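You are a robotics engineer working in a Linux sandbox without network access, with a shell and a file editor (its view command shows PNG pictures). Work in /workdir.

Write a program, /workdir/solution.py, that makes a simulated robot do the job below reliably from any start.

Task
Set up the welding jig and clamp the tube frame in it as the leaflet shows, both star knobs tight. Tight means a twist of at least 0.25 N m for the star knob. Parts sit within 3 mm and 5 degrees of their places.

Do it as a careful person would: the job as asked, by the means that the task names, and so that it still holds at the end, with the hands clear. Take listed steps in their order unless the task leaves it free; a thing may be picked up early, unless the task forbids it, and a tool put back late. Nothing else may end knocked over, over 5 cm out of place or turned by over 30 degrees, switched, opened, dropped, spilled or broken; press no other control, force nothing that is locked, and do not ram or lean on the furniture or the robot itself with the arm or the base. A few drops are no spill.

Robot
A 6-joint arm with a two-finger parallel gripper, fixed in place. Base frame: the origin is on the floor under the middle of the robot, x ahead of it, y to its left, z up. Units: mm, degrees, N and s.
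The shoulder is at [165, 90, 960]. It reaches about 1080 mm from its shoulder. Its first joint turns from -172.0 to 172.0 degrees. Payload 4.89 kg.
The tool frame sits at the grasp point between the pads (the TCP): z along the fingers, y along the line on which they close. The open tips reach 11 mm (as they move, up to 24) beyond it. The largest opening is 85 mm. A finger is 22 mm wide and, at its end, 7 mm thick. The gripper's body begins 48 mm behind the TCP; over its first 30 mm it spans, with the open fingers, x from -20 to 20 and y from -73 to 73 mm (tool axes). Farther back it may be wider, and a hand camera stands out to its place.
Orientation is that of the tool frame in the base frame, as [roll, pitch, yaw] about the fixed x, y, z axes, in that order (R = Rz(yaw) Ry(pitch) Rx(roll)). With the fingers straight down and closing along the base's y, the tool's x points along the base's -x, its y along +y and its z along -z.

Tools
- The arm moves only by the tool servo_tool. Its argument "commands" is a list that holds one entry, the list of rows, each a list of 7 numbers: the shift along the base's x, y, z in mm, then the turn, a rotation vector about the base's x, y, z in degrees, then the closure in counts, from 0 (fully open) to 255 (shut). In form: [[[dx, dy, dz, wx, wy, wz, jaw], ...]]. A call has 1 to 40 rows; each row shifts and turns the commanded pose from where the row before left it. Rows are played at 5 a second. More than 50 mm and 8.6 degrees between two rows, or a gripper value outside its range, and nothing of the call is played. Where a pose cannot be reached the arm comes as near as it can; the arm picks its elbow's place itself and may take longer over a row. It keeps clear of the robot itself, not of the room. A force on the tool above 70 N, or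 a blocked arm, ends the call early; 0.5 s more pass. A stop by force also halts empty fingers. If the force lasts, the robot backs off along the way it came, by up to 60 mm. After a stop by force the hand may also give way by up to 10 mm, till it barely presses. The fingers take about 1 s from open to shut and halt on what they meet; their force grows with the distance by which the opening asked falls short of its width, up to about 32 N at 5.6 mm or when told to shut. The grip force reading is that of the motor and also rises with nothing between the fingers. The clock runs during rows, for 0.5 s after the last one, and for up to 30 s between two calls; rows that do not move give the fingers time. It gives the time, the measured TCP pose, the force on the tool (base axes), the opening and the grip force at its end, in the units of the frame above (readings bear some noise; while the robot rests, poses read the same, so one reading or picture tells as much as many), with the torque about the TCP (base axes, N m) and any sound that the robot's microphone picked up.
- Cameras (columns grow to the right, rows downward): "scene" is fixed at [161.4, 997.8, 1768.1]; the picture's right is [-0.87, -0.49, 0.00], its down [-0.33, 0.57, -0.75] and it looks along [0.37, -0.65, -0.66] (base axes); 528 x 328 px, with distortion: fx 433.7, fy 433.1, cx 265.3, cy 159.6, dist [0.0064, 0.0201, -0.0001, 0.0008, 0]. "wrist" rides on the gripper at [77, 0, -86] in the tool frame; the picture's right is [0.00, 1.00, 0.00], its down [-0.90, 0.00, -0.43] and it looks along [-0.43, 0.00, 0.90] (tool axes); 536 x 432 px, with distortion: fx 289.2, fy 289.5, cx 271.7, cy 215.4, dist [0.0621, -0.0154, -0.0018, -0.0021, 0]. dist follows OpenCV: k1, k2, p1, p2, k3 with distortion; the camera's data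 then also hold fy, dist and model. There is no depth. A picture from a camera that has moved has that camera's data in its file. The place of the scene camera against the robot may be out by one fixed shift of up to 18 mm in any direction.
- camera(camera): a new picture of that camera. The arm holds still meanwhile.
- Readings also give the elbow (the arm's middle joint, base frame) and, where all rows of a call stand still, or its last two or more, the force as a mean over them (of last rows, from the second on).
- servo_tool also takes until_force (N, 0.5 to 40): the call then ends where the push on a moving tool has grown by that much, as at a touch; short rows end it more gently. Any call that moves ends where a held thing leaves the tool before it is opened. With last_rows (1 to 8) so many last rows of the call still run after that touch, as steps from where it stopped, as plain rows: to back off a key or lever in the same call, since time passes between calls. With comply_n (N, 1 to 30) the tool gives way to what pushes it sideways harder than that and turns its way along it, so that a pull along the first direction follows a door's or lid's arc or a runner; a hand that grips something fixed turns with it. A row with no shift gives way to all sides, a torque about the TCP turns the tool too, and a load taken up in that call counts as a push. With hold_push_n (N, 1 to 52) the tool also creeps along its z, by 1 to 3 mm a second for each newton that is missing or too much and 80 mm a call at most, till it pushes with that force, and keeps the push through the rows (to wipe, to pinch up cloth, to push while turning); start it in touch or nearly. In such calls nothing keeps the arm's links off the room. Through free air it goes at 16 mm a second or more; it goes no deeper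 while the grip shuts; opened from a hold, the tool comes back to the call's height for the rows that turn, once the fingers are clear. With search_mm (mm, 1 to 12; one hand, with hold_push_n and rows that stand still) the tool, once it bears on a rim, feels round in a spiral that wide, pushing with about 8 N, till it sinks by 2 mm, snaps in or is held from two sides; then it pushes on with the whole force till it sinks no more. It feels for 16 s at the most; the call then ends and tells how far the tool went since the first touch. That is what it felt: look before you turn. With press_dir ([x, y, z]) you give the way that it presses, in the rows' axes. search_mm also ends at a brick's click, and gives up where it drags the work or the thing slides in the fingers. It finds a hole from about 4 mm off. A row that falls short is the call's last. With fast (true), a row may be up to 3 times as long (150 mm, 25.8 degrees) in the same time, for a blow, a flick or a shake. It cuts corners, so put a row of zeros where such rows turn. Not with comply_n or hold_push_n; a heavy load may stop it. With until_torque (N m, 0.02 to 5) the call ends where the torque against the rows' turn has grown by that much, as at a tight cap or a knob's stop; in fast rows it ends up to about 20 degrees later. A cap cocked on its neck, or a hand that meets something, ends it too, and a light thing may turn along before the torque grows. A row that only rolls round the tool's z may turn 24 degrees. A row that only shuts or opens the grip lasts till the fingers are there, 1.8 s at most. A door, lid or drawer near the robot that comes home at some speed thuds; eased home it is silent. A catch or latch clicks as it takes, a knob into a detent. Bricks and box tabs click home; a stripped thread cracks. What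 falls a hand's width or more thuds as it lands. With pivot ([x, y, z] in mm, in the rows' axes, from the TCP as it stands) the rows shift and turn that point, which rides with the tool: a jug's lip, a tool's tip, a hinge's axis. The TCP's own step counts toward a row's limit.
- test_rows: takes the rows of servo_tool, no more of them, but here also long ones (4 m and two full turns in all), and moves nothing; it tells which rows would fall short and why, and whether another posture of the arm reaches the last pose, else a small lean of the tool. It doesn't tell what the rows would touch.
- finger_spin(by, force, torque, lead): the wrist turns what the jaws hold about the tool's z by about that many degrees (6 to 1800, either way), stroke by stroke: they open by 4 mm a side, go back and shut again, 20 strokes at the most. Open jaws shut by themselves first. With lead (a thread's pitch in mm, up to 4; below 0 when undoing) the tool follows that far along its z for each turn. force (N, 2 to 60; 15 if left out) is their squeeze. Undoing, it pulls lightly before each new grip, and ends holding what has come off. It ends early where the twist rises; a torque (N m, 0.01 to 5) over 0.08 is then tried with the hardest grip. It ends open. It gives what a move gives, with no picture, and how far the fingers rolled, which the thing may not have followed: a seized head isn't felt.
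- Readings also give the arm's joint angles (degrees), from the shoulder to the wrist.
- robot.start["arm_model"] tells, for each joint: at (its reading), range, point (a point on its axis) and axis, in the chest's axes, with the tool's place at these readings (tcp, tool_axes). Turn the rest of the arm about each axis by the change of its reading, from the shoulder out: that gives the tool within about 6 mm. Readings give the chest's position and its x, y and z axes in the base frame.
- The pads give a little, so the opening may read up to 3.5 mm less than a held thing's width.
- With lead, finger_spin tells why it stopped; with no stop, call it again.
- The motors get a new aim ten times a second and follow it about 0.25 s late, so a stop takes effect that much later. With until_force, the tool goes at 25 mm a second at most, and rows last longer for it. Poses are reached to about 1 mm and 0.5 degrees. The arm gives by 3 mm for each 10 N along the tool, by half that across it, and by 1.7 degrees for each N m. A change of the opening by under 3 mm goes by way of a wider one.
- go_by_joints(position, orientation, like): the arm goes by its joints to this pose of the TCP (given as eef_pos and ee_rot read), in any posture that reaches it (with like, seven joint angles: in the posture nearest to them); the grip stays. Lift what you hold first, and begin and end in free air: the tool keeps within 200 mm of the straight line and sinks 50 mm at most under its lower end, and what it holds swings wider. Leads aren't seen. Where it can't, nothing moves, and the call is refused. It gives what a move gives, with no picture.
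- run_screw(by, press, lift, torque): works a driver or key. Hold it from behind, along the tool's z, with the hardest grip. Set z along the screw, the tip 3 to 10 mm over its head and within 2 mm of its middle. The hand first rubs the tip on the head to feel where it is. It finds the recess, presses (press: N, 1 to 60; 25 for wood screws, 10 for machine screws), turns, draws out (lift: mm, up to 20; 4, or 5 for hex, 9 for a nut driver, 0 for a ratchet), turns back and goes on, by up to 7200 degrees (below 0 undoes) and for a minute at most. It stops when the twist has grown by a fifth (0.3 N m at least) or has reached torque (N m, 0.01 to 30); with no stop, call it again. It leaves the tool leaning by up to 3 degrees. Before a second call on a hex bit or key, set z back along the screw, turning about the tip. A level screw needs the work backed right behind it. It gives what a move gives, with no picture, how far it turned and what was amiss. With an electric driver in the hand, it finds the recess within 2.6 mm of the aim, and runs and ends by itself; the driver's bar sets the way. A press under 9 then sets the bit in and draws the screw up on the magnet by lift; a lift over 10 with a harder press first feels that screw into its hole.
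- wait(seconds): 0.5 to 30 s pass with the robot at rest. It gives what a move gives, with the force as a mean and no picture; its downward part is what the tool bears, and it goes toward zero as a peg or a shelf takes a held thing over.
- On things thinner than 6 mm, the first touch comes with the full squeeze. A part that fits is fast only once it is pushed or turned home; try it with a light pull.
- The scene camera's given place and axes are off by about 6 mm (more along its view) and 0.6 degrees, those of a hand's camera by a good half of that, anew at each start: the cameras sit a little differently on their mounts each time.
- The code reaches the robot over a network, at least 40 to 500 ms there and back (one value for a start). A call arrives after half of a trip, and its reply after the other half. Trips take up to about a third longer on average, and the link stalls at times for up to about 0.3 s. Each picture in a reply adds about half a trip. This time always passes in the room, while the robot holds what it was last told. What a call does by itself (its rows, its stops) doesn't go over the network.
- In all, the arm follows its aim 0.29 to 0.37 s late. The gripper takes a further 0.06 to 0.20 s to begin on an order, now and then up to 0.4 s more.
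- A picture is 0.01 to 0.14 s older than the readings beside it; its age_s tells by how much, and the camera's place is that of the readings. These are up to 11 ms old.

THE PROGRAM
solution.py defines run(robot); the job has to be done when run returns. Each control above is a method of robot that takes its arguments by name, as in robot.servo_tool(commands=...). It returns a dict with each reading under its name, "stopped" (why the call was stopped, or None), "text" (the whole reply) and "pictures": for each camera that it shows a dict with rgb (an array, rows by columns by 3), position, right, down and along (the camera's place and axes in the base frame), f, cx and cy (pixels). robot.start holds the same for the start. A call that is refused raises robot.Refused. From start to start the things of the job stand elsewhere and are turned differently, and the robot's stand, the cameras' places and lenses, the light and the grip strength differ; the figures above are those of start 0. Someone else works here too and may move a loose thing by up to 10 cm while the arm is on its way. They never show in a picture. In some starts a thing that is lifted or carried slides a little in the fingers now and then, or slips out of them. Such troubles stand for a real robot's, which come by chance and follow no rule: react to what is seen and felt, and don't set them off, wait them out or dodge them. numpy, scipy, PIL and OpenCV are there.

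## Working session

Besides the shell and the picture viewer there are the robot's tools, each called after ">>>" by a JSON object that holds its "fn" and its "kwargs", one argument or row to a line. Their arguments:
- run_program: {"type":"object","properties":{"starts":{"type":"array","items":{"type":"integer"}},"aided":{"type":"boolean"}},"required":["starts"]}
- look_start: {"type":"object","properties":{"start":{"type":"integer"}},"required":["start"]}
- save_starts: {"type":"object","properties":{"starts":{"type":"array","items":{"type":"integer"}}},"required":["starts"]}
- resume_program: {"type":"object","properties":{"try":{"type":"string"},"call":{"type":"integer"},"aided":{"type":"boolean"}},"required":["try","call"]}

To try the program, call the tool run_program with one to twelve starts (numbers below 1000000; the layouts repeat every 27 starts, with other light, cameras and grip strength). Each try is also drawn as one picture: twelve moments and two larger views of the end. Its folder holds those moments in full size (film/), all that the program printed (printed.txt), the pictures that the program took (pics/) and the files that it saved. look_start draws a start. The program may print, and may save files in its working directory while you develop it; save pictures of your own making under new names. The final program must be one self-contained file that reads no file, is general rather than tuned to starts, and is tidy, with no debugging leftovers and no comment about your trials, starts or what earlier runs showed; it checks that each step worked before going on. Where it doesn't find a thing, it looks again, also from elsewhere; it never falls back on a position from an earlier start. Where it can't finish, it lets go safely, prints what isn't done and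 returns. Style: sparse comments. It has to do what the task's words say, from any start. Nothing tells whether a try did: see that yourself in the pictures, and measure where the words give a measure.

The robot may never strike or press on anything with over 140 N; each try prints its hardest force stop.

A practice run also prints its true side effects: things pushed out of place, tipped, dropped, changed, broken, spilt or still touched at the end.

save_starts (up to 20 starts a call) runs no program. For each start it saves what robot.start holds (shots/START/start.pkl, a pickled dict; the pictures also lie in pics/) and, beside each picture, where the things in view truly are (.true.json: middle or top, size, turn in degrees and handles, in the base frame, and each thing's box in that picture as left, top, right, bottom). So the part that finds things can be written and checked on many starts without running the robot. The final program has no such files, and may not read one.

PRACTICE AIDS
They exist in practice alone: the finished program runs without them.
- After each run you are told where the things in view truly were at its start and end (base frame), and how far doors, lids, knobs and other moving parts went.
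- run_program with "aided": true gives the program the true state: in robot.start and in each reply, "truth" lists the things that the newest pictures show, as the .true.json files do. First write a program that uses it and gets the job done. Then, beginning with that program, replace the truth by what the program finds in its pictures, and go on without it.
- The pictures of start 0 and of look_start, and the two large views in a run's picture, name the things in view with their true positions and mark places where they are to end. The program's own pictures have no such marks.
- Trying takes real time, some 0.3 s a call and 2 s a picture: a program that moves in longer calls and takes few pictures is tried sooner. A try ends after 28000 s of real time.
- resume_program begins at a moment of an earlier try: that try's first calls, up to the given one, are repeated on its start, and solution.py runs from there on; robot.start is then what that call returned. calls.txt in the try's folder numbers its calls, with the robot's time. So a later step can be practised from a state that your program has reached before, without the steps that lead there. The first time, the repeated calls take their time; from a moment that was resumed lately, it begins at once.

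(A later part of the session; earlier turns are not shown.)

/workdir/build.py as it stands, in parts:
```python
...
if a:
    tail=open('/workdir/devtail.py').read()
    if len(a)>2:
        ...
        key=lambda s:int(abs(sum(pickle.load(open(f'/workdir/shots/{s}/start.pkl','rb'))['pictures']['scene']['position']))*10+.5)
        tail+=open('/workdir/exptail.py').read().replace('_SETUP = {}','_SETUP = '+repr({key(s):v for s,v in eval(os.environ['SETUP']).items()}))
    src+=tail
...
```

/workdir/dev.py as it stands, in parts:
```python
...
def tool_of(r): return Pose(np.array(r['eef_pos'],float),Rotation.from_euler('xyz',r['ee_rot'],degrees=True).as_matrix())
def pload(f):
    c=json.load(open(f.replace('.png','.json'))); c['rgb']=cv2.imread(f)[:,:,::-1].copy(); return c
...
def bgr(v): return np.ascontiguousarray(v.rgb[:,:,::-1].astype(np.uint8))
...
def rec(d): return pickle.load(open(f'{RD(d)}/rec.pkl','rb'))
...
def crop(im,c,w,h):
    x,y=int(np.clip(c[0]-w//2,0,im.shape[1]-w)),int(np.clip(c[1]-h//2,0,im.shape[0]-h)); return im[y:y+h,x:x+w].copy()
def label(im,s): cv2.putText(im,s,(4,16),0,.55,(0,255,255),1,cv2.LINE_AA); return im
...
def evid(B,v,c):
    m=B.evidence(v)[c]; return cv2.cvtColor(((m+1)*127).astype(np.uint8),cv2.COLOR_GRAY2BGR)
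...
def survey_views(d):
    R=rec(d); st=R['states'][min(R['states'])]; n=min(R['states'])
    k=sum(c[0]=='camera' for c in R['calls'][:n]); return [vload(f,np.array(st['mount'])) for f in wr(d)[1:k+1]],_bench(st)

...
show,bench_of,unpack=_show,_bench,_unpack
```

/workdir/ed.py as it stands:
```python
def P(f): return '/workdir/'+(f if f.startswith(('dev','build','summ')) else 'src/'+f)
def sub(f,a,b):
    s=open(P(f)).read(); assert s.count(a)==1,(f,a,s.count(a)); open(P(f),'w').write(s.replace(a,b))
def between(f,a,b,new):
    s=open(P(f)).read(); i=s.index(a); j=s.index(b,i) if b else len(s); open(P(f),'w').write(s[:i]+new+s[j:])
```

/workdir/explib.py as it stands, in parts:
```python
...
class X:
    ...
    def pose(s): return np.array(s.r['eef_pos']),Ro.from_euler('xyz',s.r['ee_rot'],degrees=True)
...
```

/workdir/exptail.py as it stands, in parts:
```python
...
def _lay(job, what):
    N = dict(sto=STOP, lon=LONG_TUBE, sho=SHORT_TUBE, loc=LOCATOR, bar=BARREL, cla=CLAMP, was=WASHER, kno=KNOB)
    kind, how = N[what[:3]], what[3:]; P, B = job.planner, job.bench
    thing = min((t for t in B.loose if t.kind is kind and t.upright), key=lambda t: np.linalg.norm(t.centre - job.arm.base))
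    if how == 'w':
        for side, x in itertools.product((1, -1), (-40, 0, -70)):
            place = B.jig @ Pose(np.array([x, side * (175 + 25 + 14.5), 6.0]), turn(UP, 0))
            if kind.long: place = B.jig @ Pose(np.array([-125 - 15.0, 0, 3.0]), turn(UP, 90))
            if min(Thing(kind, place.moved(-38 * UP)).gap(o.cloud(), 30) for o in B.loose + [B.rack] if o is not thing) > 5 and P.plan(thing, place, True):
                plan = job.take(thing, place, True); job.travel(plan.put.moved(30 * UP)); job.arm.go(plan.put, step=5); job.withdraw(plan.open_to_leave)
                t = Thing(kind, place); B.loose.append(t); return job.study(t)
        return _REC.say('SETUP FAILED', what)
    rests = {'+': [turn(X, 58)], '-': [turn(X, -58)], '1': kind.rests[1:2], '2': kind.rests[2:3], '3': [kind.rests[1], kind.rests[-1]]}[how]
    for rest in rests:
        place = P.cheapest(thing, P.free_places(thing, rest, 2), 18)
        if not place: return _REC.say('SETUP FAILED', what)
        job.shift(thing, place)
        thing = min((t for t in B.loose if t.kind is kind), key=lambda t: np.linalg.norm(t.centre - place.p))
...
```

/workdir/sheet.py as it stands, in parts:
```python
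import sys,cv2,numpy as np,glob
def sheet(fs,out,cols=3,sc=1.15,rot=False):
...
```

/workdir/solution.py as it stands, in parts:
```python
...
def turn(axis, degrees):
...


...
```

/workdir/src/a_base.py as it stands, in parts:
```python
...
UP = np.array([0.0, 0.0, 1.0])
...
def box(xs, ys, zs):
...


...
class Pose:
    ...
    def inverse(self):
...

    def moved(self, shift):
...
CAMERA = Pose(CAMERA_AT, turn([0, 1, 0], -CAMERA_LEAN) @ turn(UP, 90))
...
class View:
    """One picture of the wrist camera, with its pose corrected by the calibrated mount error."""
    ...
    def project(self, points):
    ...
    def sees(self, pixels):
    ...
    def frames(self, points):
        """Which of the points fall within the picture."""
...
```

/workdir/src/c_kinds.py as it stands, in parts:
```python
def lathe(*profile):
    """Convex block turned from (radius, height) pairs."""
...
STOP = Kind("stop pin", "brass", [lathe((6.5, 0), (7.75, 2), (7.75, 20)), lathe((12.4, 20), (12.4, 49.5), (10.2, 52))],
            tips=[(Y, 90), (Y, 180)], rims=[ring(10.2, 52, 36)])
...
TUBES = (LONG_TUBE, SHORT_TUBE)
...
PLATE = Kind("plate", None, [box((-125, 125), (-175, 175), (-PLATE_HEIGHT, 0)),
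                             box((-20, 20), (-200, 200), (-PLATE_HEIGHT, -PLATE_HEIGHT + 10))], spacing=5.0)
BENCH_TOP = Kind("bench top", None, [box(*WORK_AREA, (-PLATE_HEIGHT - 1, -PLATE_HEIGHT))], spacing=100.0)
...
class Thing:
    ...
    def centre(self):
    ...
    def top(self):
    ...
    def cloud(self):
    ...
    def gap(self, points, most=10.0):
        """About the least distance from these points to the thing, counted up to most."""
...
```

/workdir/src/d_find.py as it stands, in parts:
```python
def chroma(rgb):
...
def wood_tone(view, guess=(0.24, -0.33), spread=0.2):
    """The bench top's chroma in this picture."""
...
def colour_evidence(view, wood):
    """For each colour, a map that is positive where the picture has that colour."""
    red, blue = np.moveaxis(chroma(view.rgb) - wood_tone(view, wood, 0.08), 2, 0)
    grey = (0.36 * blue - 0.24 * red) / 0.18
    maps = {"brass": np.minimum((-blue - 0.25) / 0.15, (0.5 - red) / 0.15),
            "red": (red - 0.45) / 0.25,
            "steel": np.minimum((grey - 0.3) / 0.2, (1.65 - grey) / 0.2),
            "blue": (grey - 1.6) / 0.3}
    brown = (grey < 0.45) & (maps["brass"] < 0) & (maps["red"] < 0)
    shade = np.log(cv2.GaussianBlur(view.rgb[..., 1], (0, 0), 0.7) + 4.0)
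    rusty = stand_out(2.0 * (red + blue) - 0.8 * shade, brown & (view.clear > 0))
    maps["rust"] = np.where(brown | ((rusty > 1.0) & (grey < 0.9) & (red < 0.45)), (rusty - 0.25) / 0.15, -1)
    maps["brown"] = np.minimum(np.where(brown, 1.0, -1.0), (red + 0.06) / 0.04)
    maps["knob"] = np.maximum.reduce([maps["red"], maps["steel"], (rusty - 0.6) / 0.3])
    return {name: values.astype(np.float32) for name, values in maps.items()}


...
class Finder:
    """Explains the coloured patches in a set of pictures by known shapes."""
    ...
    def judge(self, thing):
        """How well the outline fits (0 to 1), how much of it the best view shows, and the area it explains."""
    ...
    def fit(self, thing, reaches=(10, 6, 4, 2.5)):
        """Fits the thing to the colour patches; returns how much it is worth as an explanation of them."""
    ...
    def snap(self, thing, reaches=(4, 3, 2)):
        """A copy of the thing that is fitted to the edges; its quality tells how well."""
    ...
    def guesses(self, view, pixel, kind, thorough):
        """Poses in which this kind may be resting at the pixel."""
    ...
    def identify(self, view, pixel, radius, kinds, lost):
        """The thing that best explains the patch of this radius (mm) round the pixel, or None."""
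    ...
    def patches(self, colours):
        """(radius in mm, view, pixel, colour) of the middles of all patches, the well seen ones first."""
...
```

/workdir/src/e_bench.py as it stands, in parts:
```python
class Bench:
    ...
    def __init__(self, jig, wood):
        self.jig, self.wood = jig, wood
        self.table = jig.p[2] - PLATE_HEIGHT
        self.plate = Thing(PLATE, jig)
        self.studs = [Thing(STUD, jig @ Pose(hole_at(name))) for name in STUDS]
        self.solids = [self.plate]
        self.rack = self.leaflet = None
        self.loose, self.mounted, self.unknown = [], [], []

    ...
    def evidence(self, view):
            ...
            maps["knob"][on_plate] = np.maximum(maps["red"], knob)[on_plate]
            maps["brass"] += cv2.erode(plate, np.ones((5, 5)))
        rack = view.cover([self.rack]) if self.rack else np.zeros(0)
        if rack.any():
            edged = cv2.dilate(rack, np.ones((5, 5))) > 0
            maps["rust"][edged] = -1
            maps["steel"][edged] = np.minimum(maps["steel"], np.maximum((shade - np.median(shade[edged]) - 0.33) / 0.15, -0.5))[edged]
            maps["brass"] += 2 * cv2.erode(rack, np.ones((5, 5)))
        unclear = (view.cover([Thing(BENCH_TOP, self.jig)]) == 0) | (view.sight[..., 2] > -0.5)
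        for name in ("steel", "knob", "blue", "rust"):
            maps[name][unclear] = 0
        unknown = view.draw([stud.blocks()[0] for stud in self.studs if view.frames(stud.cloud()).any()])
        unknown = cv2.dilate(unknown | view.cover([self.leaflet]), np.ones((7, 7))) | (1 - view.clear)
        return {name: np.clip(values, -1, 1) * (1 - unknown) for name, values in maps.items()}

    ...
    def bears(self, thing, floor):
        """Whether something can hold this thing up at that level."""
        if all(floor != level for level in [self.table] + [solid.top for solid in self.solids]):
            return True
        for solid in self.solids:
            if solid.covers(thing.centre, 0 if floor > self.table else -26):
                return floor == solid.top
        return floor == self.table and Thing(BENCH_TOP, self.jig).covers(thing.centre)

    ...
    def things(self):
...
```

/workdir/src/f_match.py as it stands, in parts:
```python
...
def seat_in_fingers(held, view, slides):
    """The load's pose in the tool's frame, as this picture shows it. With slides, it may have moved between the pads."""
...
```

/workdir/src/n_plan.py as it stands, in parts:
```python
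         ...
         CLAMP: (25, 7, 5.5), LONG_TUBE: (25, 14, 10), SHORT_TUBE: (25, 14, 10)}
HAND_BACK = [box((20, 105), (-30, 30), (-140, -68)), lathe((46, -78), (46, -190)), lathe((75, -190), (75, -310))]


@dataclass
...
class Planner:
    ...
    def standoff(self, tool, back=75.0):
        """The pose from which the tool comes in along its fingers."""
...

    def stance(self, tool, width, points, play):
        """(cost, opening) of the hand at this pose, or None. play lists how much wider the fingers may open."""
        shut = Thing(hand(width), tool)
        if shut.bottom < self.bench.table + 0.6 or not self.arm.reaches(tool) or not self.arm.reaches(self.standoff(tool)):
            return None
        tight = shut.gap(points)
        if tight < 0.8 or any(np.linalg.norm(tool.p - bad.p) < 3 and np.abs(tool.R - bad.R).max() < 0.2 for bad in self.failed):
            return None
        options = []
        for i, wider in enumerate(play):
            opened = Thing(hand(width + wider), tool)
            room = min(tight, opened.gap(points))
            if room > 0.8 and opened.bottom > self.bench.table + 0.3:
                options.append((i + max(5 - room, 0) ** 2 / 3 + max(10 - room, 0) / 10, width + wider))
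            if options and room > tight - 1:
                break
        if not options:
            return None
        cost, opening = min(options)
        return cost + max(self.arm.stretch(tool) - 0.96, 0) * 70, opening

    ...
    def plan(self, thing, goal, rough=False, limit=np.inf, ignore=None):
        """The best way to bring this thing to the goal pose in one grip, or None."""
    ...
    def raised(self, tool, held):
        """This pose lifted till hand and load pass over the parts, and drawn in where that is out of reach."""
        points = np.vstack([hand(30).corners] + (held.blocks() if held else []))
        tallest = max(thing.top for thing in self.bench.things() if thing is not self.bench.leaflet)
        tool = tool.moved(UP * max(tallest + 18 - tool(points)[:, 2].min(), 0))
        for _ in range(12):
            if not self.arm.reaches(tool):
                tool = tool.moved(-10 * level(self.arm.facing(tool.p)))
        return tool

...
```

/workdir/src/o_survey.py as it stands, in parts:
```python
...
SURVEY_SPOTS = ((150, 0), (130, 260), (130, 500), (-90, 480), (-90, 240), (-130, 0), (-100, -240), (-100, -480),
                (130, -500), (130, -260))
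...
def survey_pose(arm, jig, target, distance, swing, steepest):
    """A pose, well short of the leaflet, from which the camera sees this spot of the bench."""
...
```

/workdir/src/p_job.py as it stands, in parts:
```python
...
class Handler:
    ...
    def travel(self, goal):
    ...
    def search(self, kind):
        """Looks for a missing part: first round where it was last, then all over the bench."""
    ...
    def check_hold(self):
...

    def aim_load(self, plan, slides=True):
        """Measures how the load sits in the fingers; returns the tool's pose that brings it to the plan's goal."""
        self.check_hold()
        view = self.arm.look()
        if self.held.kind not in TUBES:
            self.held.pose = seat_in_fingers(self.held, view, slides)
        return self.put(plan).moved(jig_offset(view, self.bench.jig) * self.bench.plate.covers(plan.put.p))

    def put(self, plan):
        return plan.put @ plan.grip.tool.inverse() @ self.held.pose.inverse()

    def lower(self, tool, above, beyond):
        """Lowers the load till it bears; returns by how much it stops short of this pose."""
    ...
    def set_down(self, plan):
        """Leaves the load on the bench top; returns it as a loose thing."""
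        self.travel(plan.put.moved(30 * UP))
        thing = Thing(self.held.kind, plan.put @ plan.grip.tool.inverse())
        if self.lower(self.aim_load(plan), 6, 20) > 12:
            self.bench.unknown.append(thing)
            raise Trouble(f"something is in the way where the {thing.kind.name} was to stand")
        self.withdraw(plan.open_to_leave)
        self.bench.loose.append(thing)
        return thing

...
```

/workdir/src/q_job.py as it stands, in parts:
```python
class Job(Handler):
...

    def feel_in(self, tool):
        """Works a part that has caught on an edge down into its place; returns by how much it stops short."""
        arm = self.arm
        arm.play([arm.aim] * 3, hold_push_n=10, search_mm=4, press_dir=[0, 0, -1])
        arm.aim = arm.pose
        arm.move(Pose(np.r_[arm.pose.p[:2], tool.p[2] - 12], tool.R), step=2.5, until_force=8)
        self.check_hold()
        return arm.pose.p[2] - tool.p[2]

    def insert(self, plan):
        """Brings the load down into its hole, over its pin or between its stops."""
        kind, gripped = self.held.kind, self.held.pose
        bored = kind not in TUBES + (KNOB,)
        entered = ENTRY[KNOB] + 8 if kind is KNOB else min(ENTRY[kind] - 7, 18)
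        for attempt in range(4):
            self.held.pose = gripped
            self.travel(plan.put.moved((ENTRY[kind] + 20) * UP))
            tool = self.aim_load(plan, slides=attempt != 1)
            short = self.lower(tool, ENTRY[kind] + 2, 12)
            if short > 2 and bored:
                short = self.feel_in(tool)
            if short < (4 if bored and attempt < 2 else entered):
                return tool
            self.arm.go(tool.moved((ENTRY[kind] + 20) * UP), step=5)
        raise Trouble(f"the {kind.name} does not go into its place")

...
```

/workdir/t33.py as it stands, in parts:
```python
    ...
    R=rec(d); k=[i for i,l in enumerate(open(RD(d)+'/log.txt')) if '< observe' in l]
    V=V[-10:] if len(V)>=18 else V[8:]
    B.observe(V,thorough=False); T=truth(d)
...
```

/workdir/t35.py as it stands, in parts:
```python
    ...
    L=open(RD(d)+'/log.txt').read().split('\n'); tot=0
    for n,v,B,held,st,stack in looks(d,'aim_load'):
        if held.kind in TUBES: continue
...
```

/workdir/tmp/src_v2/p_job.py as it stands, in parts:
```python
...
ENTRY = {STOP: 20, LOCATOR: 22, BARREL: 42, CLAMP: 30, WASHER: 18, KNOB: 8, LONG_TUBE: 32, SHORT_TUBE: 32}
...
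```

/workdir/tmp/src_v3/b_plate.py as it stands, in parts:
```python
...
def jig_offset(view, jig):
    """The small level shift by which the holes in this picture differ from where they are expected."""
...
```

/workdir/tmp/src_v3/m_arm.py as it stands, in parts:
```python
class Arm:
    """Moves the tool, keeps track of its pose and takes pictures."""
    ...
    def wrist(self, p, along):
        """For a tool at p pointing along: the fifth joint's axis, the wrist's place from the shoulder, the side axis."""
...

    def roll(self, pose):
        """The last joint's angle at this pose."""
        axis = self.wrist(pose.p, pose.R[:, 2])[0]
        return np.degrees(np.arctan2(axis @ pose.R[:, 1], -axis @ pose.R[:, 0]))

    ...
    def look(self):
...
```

View /workdir/tmp/a.png

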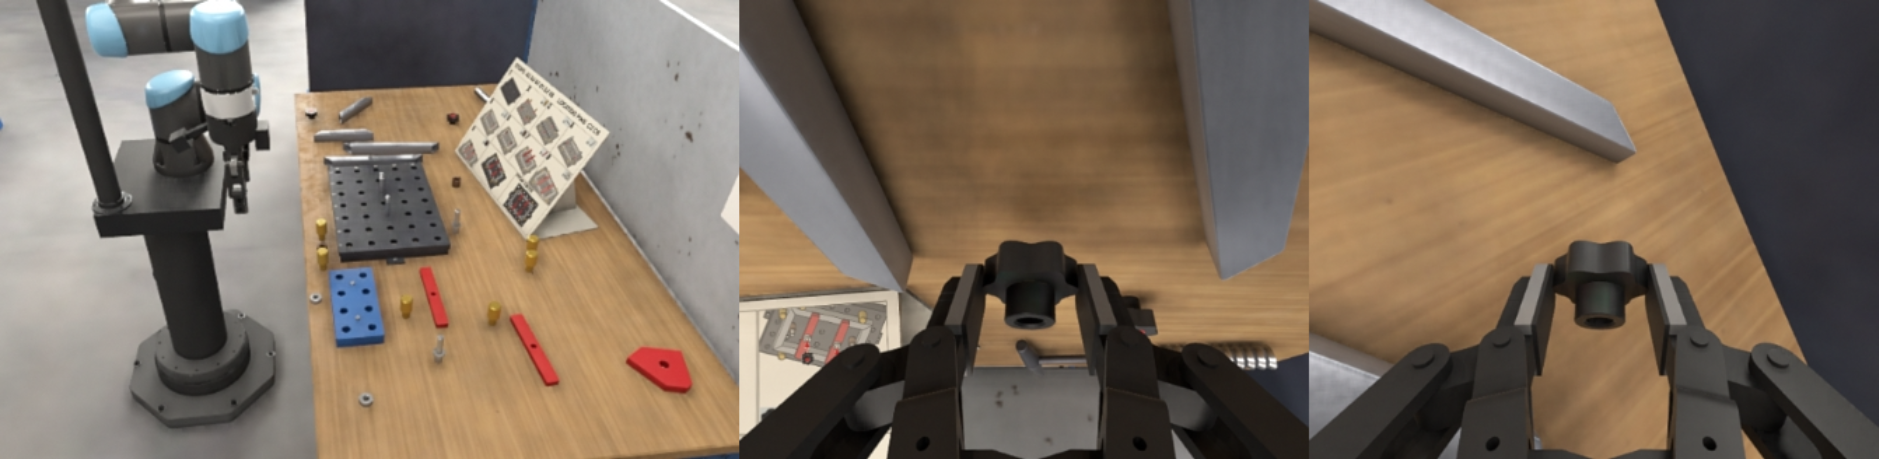

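```bash
cd /workdir && cat > t36.py <<'E'
# closest approach of the first wrist joint to bench and things
from dev import *
import sys
class R0: pass
for d in sorted(x.split('/')[-1] for x in glob.glob(f'runs/{sys.argv[1]}_start*')):
    R=rec(d); r=R0(); r.start=R['start']; arm=Arm(r); ks=sorted(R['states']); out=[]; press=0
    for i,(name,k,rep) in enumerate(R['calls']):
        if 'eef_pos' not in rep: continue
        m=re.search(r'hardest press of base, trunk or arm so far: (\d+)',rep['text']); press=max(press,int(m[1]) if m else 0)
        t=tool_of(rep); ax,w,side=arm.wrist(t.p,t.R[:,2]); w=w+arm.base
        if w[2]<900:
            B=bench_of(R['states'][max([n for n in ks if n<=i] or [ks[0]])])
            P=np.vstack([x.cloud() for x in B.things()]); J=w+np.outer([0,67,134],side)
            dd=np.linalg.norm(P[:,None]-J,axis=2).min(0); q=B.jig.inverse()(w)
            out.append((round(min(dd.min(),np.hypot(w[2]-740,max(-200-q[0],0)))),i+1,round(w[2]),dd.round().tolist()))
    print(d,'press',press,sorted(out)[:2])
E
timeout 500 python t36.py '01[45]'
```

```text
014_start11 press 0 [(67, 456, 890, [95.0, 88.0, 67.0]), (67, 457, 890, [95.0, 88.0, 67.0])]
014_start13 press 0 [(156, 380, 837, [230.0, 276.0, 280.0]), (156, 381, 837, [230.0, 276.0, 280.0])]
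014_start14 press 0 []
014_start15 press 0 [(135, 207, 866, [231.0, 270.0, 285.0]), (135, 208, 866, [231.0, 270.0, 285.0])]
014_start16 press 0 [(200, 201, 852, [254.0, 268.0, 281.0]), (200, 202, 856, [253.0, 267.0, 280.0])]
014_start17 press 0 [(208, 382, 894, [247.0, 257.0, 274.0]), (209, 383, 896, [247.0, 257.0, 275.0])]
014_start18 press 0 []
014_start19 press 0 []
014_start20 press 0 []
014_start21 press 0 []
014_start5 press 0 [(181, 369, 859, [230.0, 241.0, 263.0]), (181, 370, 859, [230.0, 241.0, 263.0])]
014_start6 press 0 [(166, 482, 891, [188.0, 220.0, 256.0]), (168, 483, 893, [189.0, 220.0, 257.0])]
015_start28 press 77 [(81, 101, 845, [81.0, 91.0, 111.0])]
015_start29 press 0 [(178, 226, 899, [194.0, 213.0, 230.0]), (178, 227, 899, [194.0, 212.0, 228.0])]
015_start30 press 0 [(115, 339, 873, [115.0, 124.0, 136.0]), (117, 340, 876, [117.0, 126.0, 137.0])]
015_start37 press 0 [(120, 55, 885, [120.0, 126.0, 134.0]), (123, 56, 888, [123.0, 129.0, 136.0])]
```

```bash
cd /workdir && python - <<'E'
from ed import *
sub('m_arm.py','''    def roll(self, pose):''','''    def joints(self, pose):
        """The middles of the two wrist joints that hang beside the hand at this pose."""
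        _, wrist, side = self.wrist(pose.p, pose.R[:, 2])
        return self.base + wrist + np.outer((0, self.side_offset), side)

    def roll(self, pose):''')
sub('n_plan.py','''    def stance(self, tool, width, points, play):''','''    def wrist_clear(self, tool):
        """Whether the forearm's end and the wrist keep off the bench and all that is on it."""
        bench, joints = self.bench, self.arm.joints(tool)
        things = bench.things() + [bench.top] if joints[0, 2] < bench.table + 200 else [bench.leaflet]
        return all(thing.gap(joint[None], room) >= room for joint, room in zip(joints, WRIST_ROOM) for thing in things)

    def stance(self, tool, width, points, play):''')
sub('n_plan.py','''        options = []
        for i, wider in enumerate(play):''','''        if not self.wrist_clear(tool) or not self.wrist_clear(self.standoff(tool)):
            return None
        options = []
        for i, wider in enumerate(play):''')
sub('n_plan.py','''lathe((75, -190), (75, -310))]
''','''lathe((75, -190), (75, -310))]
WRIST_ROOM = (90, 65)
''')
sub('n_plan.py','''        tool = tool.moved(UP * max(tallest + 18 - tool(points)[:, 2].min(), 0))
''','''        lowest = min(tool(points)[:, 2].min(), self.arm.joints(tool)[0, 2] + 10 - WRIST_ROOM[0])
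        tool = tool.moved(UP * max(tallest + 18 - lowest, 0))
''')
sub('e_bench.py','''        self.plate = Thing(PLATE, jig)
''','''        self.top, self.plate = Thing(BENCH_TOP, jig), Thing(PLATE, jig)
''')
sub('e_bench.py','view.cover([Thing(BENCH_TOP, self.jig)])','view.cover([self.top])')
sub('e_bench.py','Thing(BENCH_TOP, self.jig).covers','self.top.covers')
between('p_job.py','    def aim_load','    def put(','')
sub('p_job.py','self.lower(self.aim_load(plan), 6, 20)','self.lower(self.put(plan), 6, 20)')
sub('p_job.py','''        self.travel(plan.put.moved(30 * UP))
''','''        self.travel(plan.put.moved(30 * UP))
        self.check_hold()
''')
sub('q_job.py','''    def feel_in(self, tool):''','''    def aim_load(self, plan, slides):
        """Measures how the load sits in the fingers; returns the tool's pose that brings it to the plan's goal."""
        self.check_hold()
        view = self.arm.look()
        if self.held.kind not in TUBES:
            self.held.pose = seat_in_fingers(self.held, view, slides)
        return self.put(plan).moved(jig_offset(view, self.bench.jig))

    def feel_in(self, tool):''')
sub('q_job.py','''            short = self.lower(tool, ENTRY[kind] + 2, 12)
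''','''            if not self.planner.wrist_clear(tool):
                continue
            short = self.lower(tool, ENTRY[kind] + 2, 12)
''')
E
cat > t37.py <<'E'
# survey coverage over the recorded layouts
from dev import *
import sys
class R0: pass
def cover(d,spots):
    R=rec(d); r=R0(); r.start=R['start']; arm=Arm(r); st=R['states'][min(R['states'])]; jig=Pose(*map(np.array,st['jig']))
    pic=pload('shots/0/pics/000_wrist.png'); G=box(np.arange(-190,330,10),np.arange(-600,601,10),(-20,)); W=jig(G); n=np.zeros(len(G)); k=0
    for x,y in spots:
        p=survey_pose(arm,jig,jig([x,y,-32]),390,0,8)
        if not p: continue
        c=p@CAMERA; k+=1; v=View(dict(pic,position=c.p,right=c.R[:,0],down=c.R[:,1],along=c.R[:,2]),np.zeros(6),85)
        n+=np.all([v.frames(W+o)&v.sees(v.project(W+o)) for o in box((-12,12),(-12,12),(0,))],0)
    return n.reshape(52,121),k,jig
spots=eval(sys.argv[1]) if len(sys.argv)>1 else SURVEY_SPOTS
ims=[];seen=[]
for d in sorted(x.split('/')[-1] for x in glob.glob('runs/01[2-5]_start*')):
    try: R=rec(d); j=R['states'][min(R['states'])]['jig'][0]
    except Exception: continue
    if any(np.linalg.norm(j-s)<30 for s in seen): continue
    seen.append(j); n,k,jig=cover(d,spots)
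    ims.append(label(cv2.resize(np.array([[0,0,255],[0,200,255],[0,160,0],[0,100,0]],np.uint8)[np.minimum(n,3).astype(int)][::-1,::-1].copy(),None,fx=3,fy=3,interpolation=0),f'{d[9:]} {k} {jig.p[:2].round()}'))
sheet(ims,'tmp/a.png',4,1)
E
rm -f tmp/a.png; timeout 500 python t37.py
```

```text
(no output)
```

View /workdir/tmp/a.png

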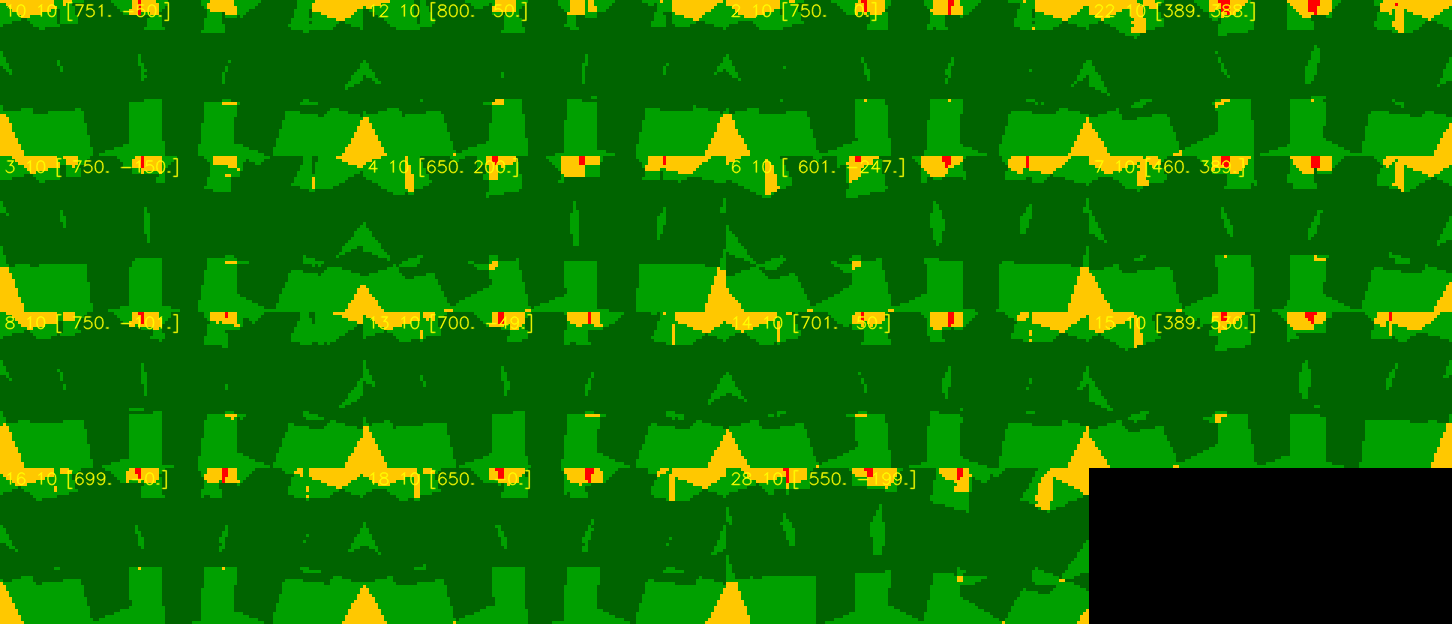

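```bash
cd /workdir && rm -f tmp/a.png; grep -m3 '< observe' runs/015_start30/log.txt | cut -c1-300; timeout 400 python - <<'E'
from dev import *
V,B=survey_views('015_start30'); p=np.array([573,-638,766.]); ims=[]; V=V[9:19]
for v in V:
    if v.frames(p[None]).any(): ims+=[cv2.resize(crop(x,v.project(p),120,120),(300,300)) for x in (bgr(v),evid(B,v,'brass'))]
sheet(ims,'tmp/a.png',6,1)
F=Finder(B,V,B.loose); t=Thing(STOP,Pose(p-26*UP)); print(F.fit(t),F.judge(t),show(t),show(F.snap(t)))
for radius,_,v,px,col in F.patches({'brass'}):
    if np.linalg.norm(v.project(p)-px)<30:
        print(V.index(v),px,radius,[show(g) for g in F.guesses(v,px,STOP,False)],show(F.identify(v,px,radius,[STOP],[STOP])))
print(B.jig.inverse()(p))
E
```

```text
40 < observe [hinge barrel@[968.7, -417.5, 751.0]q1.00, hinge barrel@[891.4, -295.6, 751.0]q1.00, long tube@[797.8, 98.2, 752.5]q0.70, long tube@[760.0, 151.2, 752.5]q0.91, short tube@[688.9, 306.5, 752.5]q0.99, bridge clamp@[721.8, -447.7, 746.0]q0.95, short tube@[782.9, 228.1, 752.5]q0.77, bridge 
40 < observe []
42 < observe []
171.53777763716712 (np.float64(0.6419753086419753), np.float64(1.0), np.float64(416.2201771736145)) stop pin@[573.0, -639.2, 766.0]q0.64 stop pin@[572.7, -639.1, 766.0]q0.65
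6 [ 35. 163.] 17.651128472845958 [] None
[-176.81980968 -487.37704457   -6.04437477]
```

View /workdir/tmp/a.png

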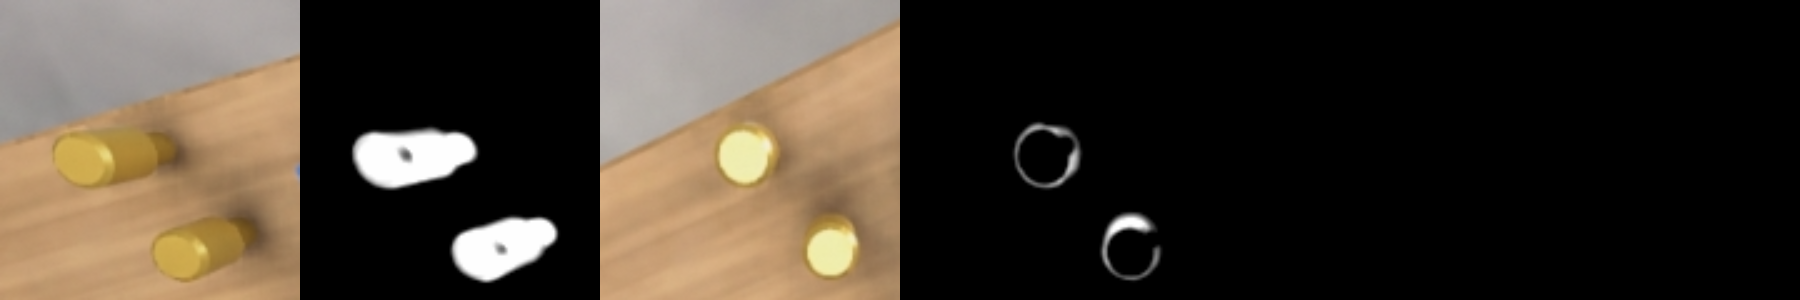

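```bash
cd /workdir && python - <<'E'
from ed import *
sub('d_find.py','''    maps = {"brass": np.minimum((-blue - 0.25) / 0.15, (0.5 - red) / 0.15),
''','''    gleam = np.minimum((-red - blue - 0.13) / 0.06, (0.1 - np.abs(red + 0.22)) / 0.03)
    maps = {"brass": np.maximum(np.minimum((-blue - 0.25) / 0.15, (0.5 - red) / 0.15), gleam),
''')
sub('d_find.py','''"steel": np.minimum((grey - 0.3) / 0.2, (1.65 - grey) / 0.2),''','''"steel": np.minimum.reduce([(grey - 0.3) / 0.2, (1.65 - grey) / 0.2, -gleam]),''')
E
rm -f tmp/a.png; timeout 400 python - <<'E'
from dev import *
V,B=survey_views('015_start30'); p=np.array([573,-638,766.]); ims=[]; V=V[9:19]
v=V[7]; c=chroma(v.rgb)-wood_tone(v,B.wood,.08); q=v.project(p+26*UP).round().astype(int); print(c[q[1],q[0]],v.rgb[q[1],q[0]])
for d,k in (('015_start30',16),('015_start30',17),('014_start18',-3),('014_start11',-3),('014_start21',-4),('014_start16',-3)):
    V,B=survey_views(d); v=V[k]; ims+=[bgr(v),evid(B,v,'brass')]
    for t in B.loose:
        if t.kind is STOP and v.frames(t.centre[None])[0]:
            c=chroma(v.rgb)-wood_tone(v,B.wood,.08); q=v.project(t.centre+26*UP).round().astype(int)
            if 0<q[0]<536 and 0<q[1]<432 and c[q[1],q[0],1]>-.35: print(d,c[q[1],q[0]].round(2),v.rgb[q[1],q[0]])
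sheet(ims,'tmp/a.png',4,.8)
E
```

```text
[-0.21481125  0.02310845] [238. 236. 176.]
015_start30 [-0.21  0.  ] [239. 236. 172.]
014_start18 [-0.1  -0.29] [227. 198. 101.]
014_start11 [-0.11 -0.27] [199. 182.  97.]
```

View /workdir/tmp/a.png

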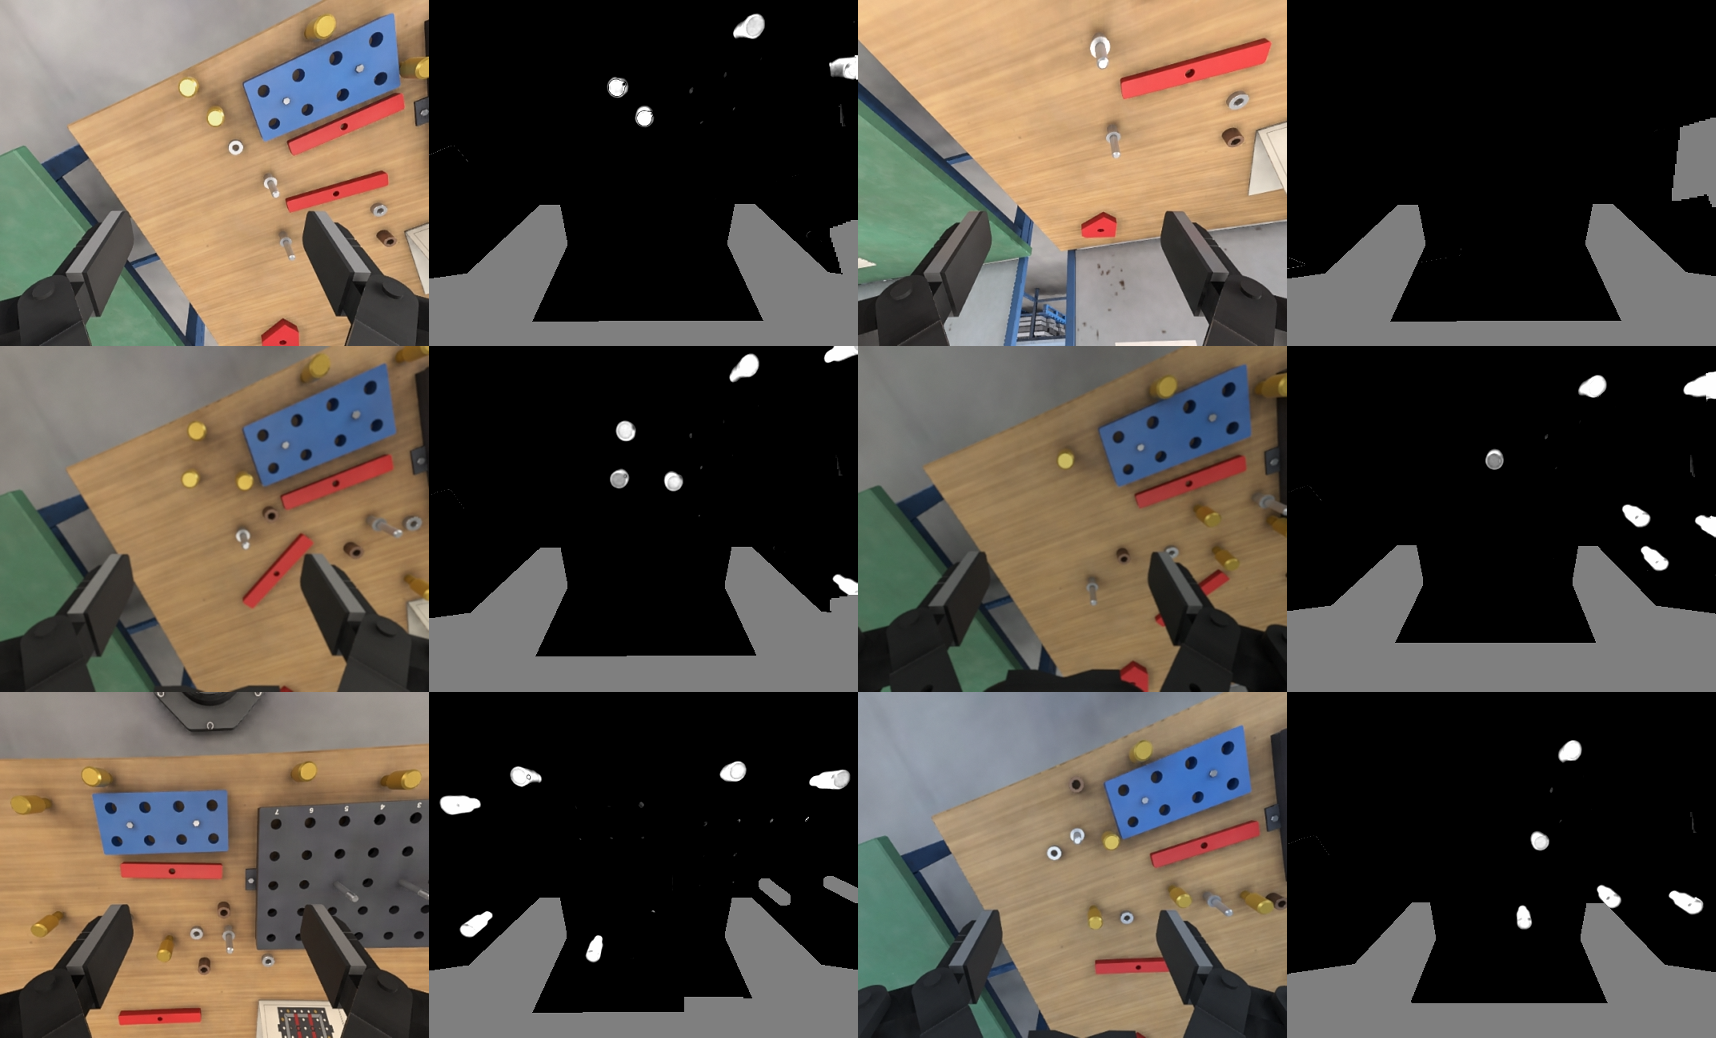

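```bash
cd /workdir && python - <<'E'
from ed import *
sub('d_find.py','''(0.1 - np.abs(red + 0.22)) / 0.03''','''(0.14 - np.abs(red + 0.19)) / 0.03''')
sub('devtail.py',"'aim_load'","'aim_load'") if False else None
E
sed -i 's/V=V\[-10:\] if len(V)>=18 else V\[8:\]/V=V[9:19] if len(V)>21 else V[-10:]/' t33.py
export OMP_NUM_THREADS=1 OPENBLAS_NUM_THREADS=1; (timeout 560 python -u t33.py 015_start30 014_start{11,18,21} > tmp/o1.txt 2>&1 & K="[STOP,LOCATOR,KNOB,SHORT_TUBE,BARREL]" timeout 560 python -u t34.py 015_start28 3 > tmp/o2.txt 2>&1; wait); cat tmp/o1.txt tmp/o2.txt | cut -c1-500
```

```text
015_start30 10 ok 34s new ['short tube@[688.9, 306.5, 752.5]q0.99', 'star knob@[680.6, 378.1, 753.0]q0.98', 'stop pin@[573.0, -639.1, 766.0]q0.94'] old ['short tube@[649.4, 267.0, 752.5]ax[-1.0, -0.04, 0.0]', 'star knob@[738.1, 330.0, 755.1]ax[0.67, 0.52, 0.53]~'] low ['short tube@[782.9, 228.1, 752.5]q0.77', 'locating pin@[763.1, -581.7, 773.0]q0.71', 'long tube@[797.8, 98.2, 752.5]q0.70', 'locating pin@[893.3, -595.0, 773.0]q0.68', 'stop pin@[672.9, -359.6, 766.0]q0.68', 'stop pin@[578.5, -462
014_start11 10 ok 47s new [] old [] low ['locating pin@[802.6, -308.0, 773.1]q0.79', 'stop pin@[638.2, -292.2, 766.1]q0.73', 'stop pin@[583.7, -426.7, 766.1]q0.65']
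014_start18 10 ok 39s new [] old [] low ['stop pin@[568.3, -443.6, 766.3]q0.69', 'stop pin@[471.6, -311.9, 766.3]q0.65']
014_start21 10 ok 34s new [] old [] low ['locating pin@[512.0, -475.5, 773.3]q0.76', 'long tube@[857.4, -76.9, 752.8]q0.73', 'stop pin@[195.8, -408.8, 766.3]q0.64']
stop pin [-1.  0.  0.] plan(c7.4 t30,60 w25 o39,33) tilt0 [150. 360.] OK 1s
stop pin [-0.  0. -1.] plan(c8.8 t60,30 w25 o39,33) tilt90 [124. 360.] plan(c9.4 t37,53 w25 o39,33) tilt0 [ 10. 460.] OK 10s
locating pin [-1.   0.  -0.1] plan(c9.4 t44,53 w11 o25,19) tilt0 [150. 560.] OK 1s
star knob [0. 1. 0.] plan(c6.9 t60,30 w37 o51,45) tilt0 [150. 360.] OK 1s
star knob [0.  0.9 0.5] plan(c5.4 t2,60 w37 o51,45) tilt0 [150. 360.] OK 1s
star knob [ 0.  0. -1.] plan(c10.9 t30,60 w37 o51,45) tilt90 [150. 347.] plan(c7.1 t45,45 w37 o51,45) tilt0 [150. 360.] OK 14s
short tube [0. 1. 0.] plan(c13.8 t0,58 w25X o39,30) tilt32 [-16. 443.] OK 14s
short tube [ 0. -1.  0.] plan(c12.2 t0,58 w25X o39,30) tilt32 [-16. 423.] OK 10s
hinge barrel [-1.  0.  0.] plan(c7.5 t37,52 w23 o37,31) tilt0 [150. 360.] OK 1s
```

```bash
cd /workdir && python - <<'E'
s=open('exptail.py').read()
a=s.index("        for side, x in itertools"); b=s.index("            if min(Thing(kind")
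s=s[:a]+'''        for side, y in itertools.product((1, -1), (0, 60, -60, 110, -110)):
            place = B.jig @ Pose(np.array([side * 140.0, y, 3.0]), turn(UP, 90))
'''+s[b:]
open('exptail.py','w').write(s)
E
cp -r src tmp/src_v4
SETUP='{31:"claw",32:"show",35:"lonw"}' INJECT='{23:dict(sto=[-120,0,150],loc=[-100],kno=[120]),24:dict(lon=[-150],cla=[100],was=[100]),25:dict(sho=[-100],bar=[-120],kno=[-60]),26:dict(loc=[-60,0,-150],was=[-80],cla=[-100]),31:dict(kno=[150,100]),32:dict(sto=[-60],bar=[100]),33:dict(lon=[0,-100],was=[-150],loc=[100]),34:dict(sho=[0,-150],cla=[0,-60],kno=[0,-100]),35:dict(bar=[-60]),36:dict(sto=[0,0,-200,0,-80],cla=[150],kno=[-150]),38:dict(sho=[100],loc=[0,-100],was=[0,-60]),39:dict(lon=[100],bar=[0,-200],kno=[0,80]),"seed":2}' python build.py dev && python -m pyflakes solution.py 2>/dev/null | head
```

```text
(no output)
```

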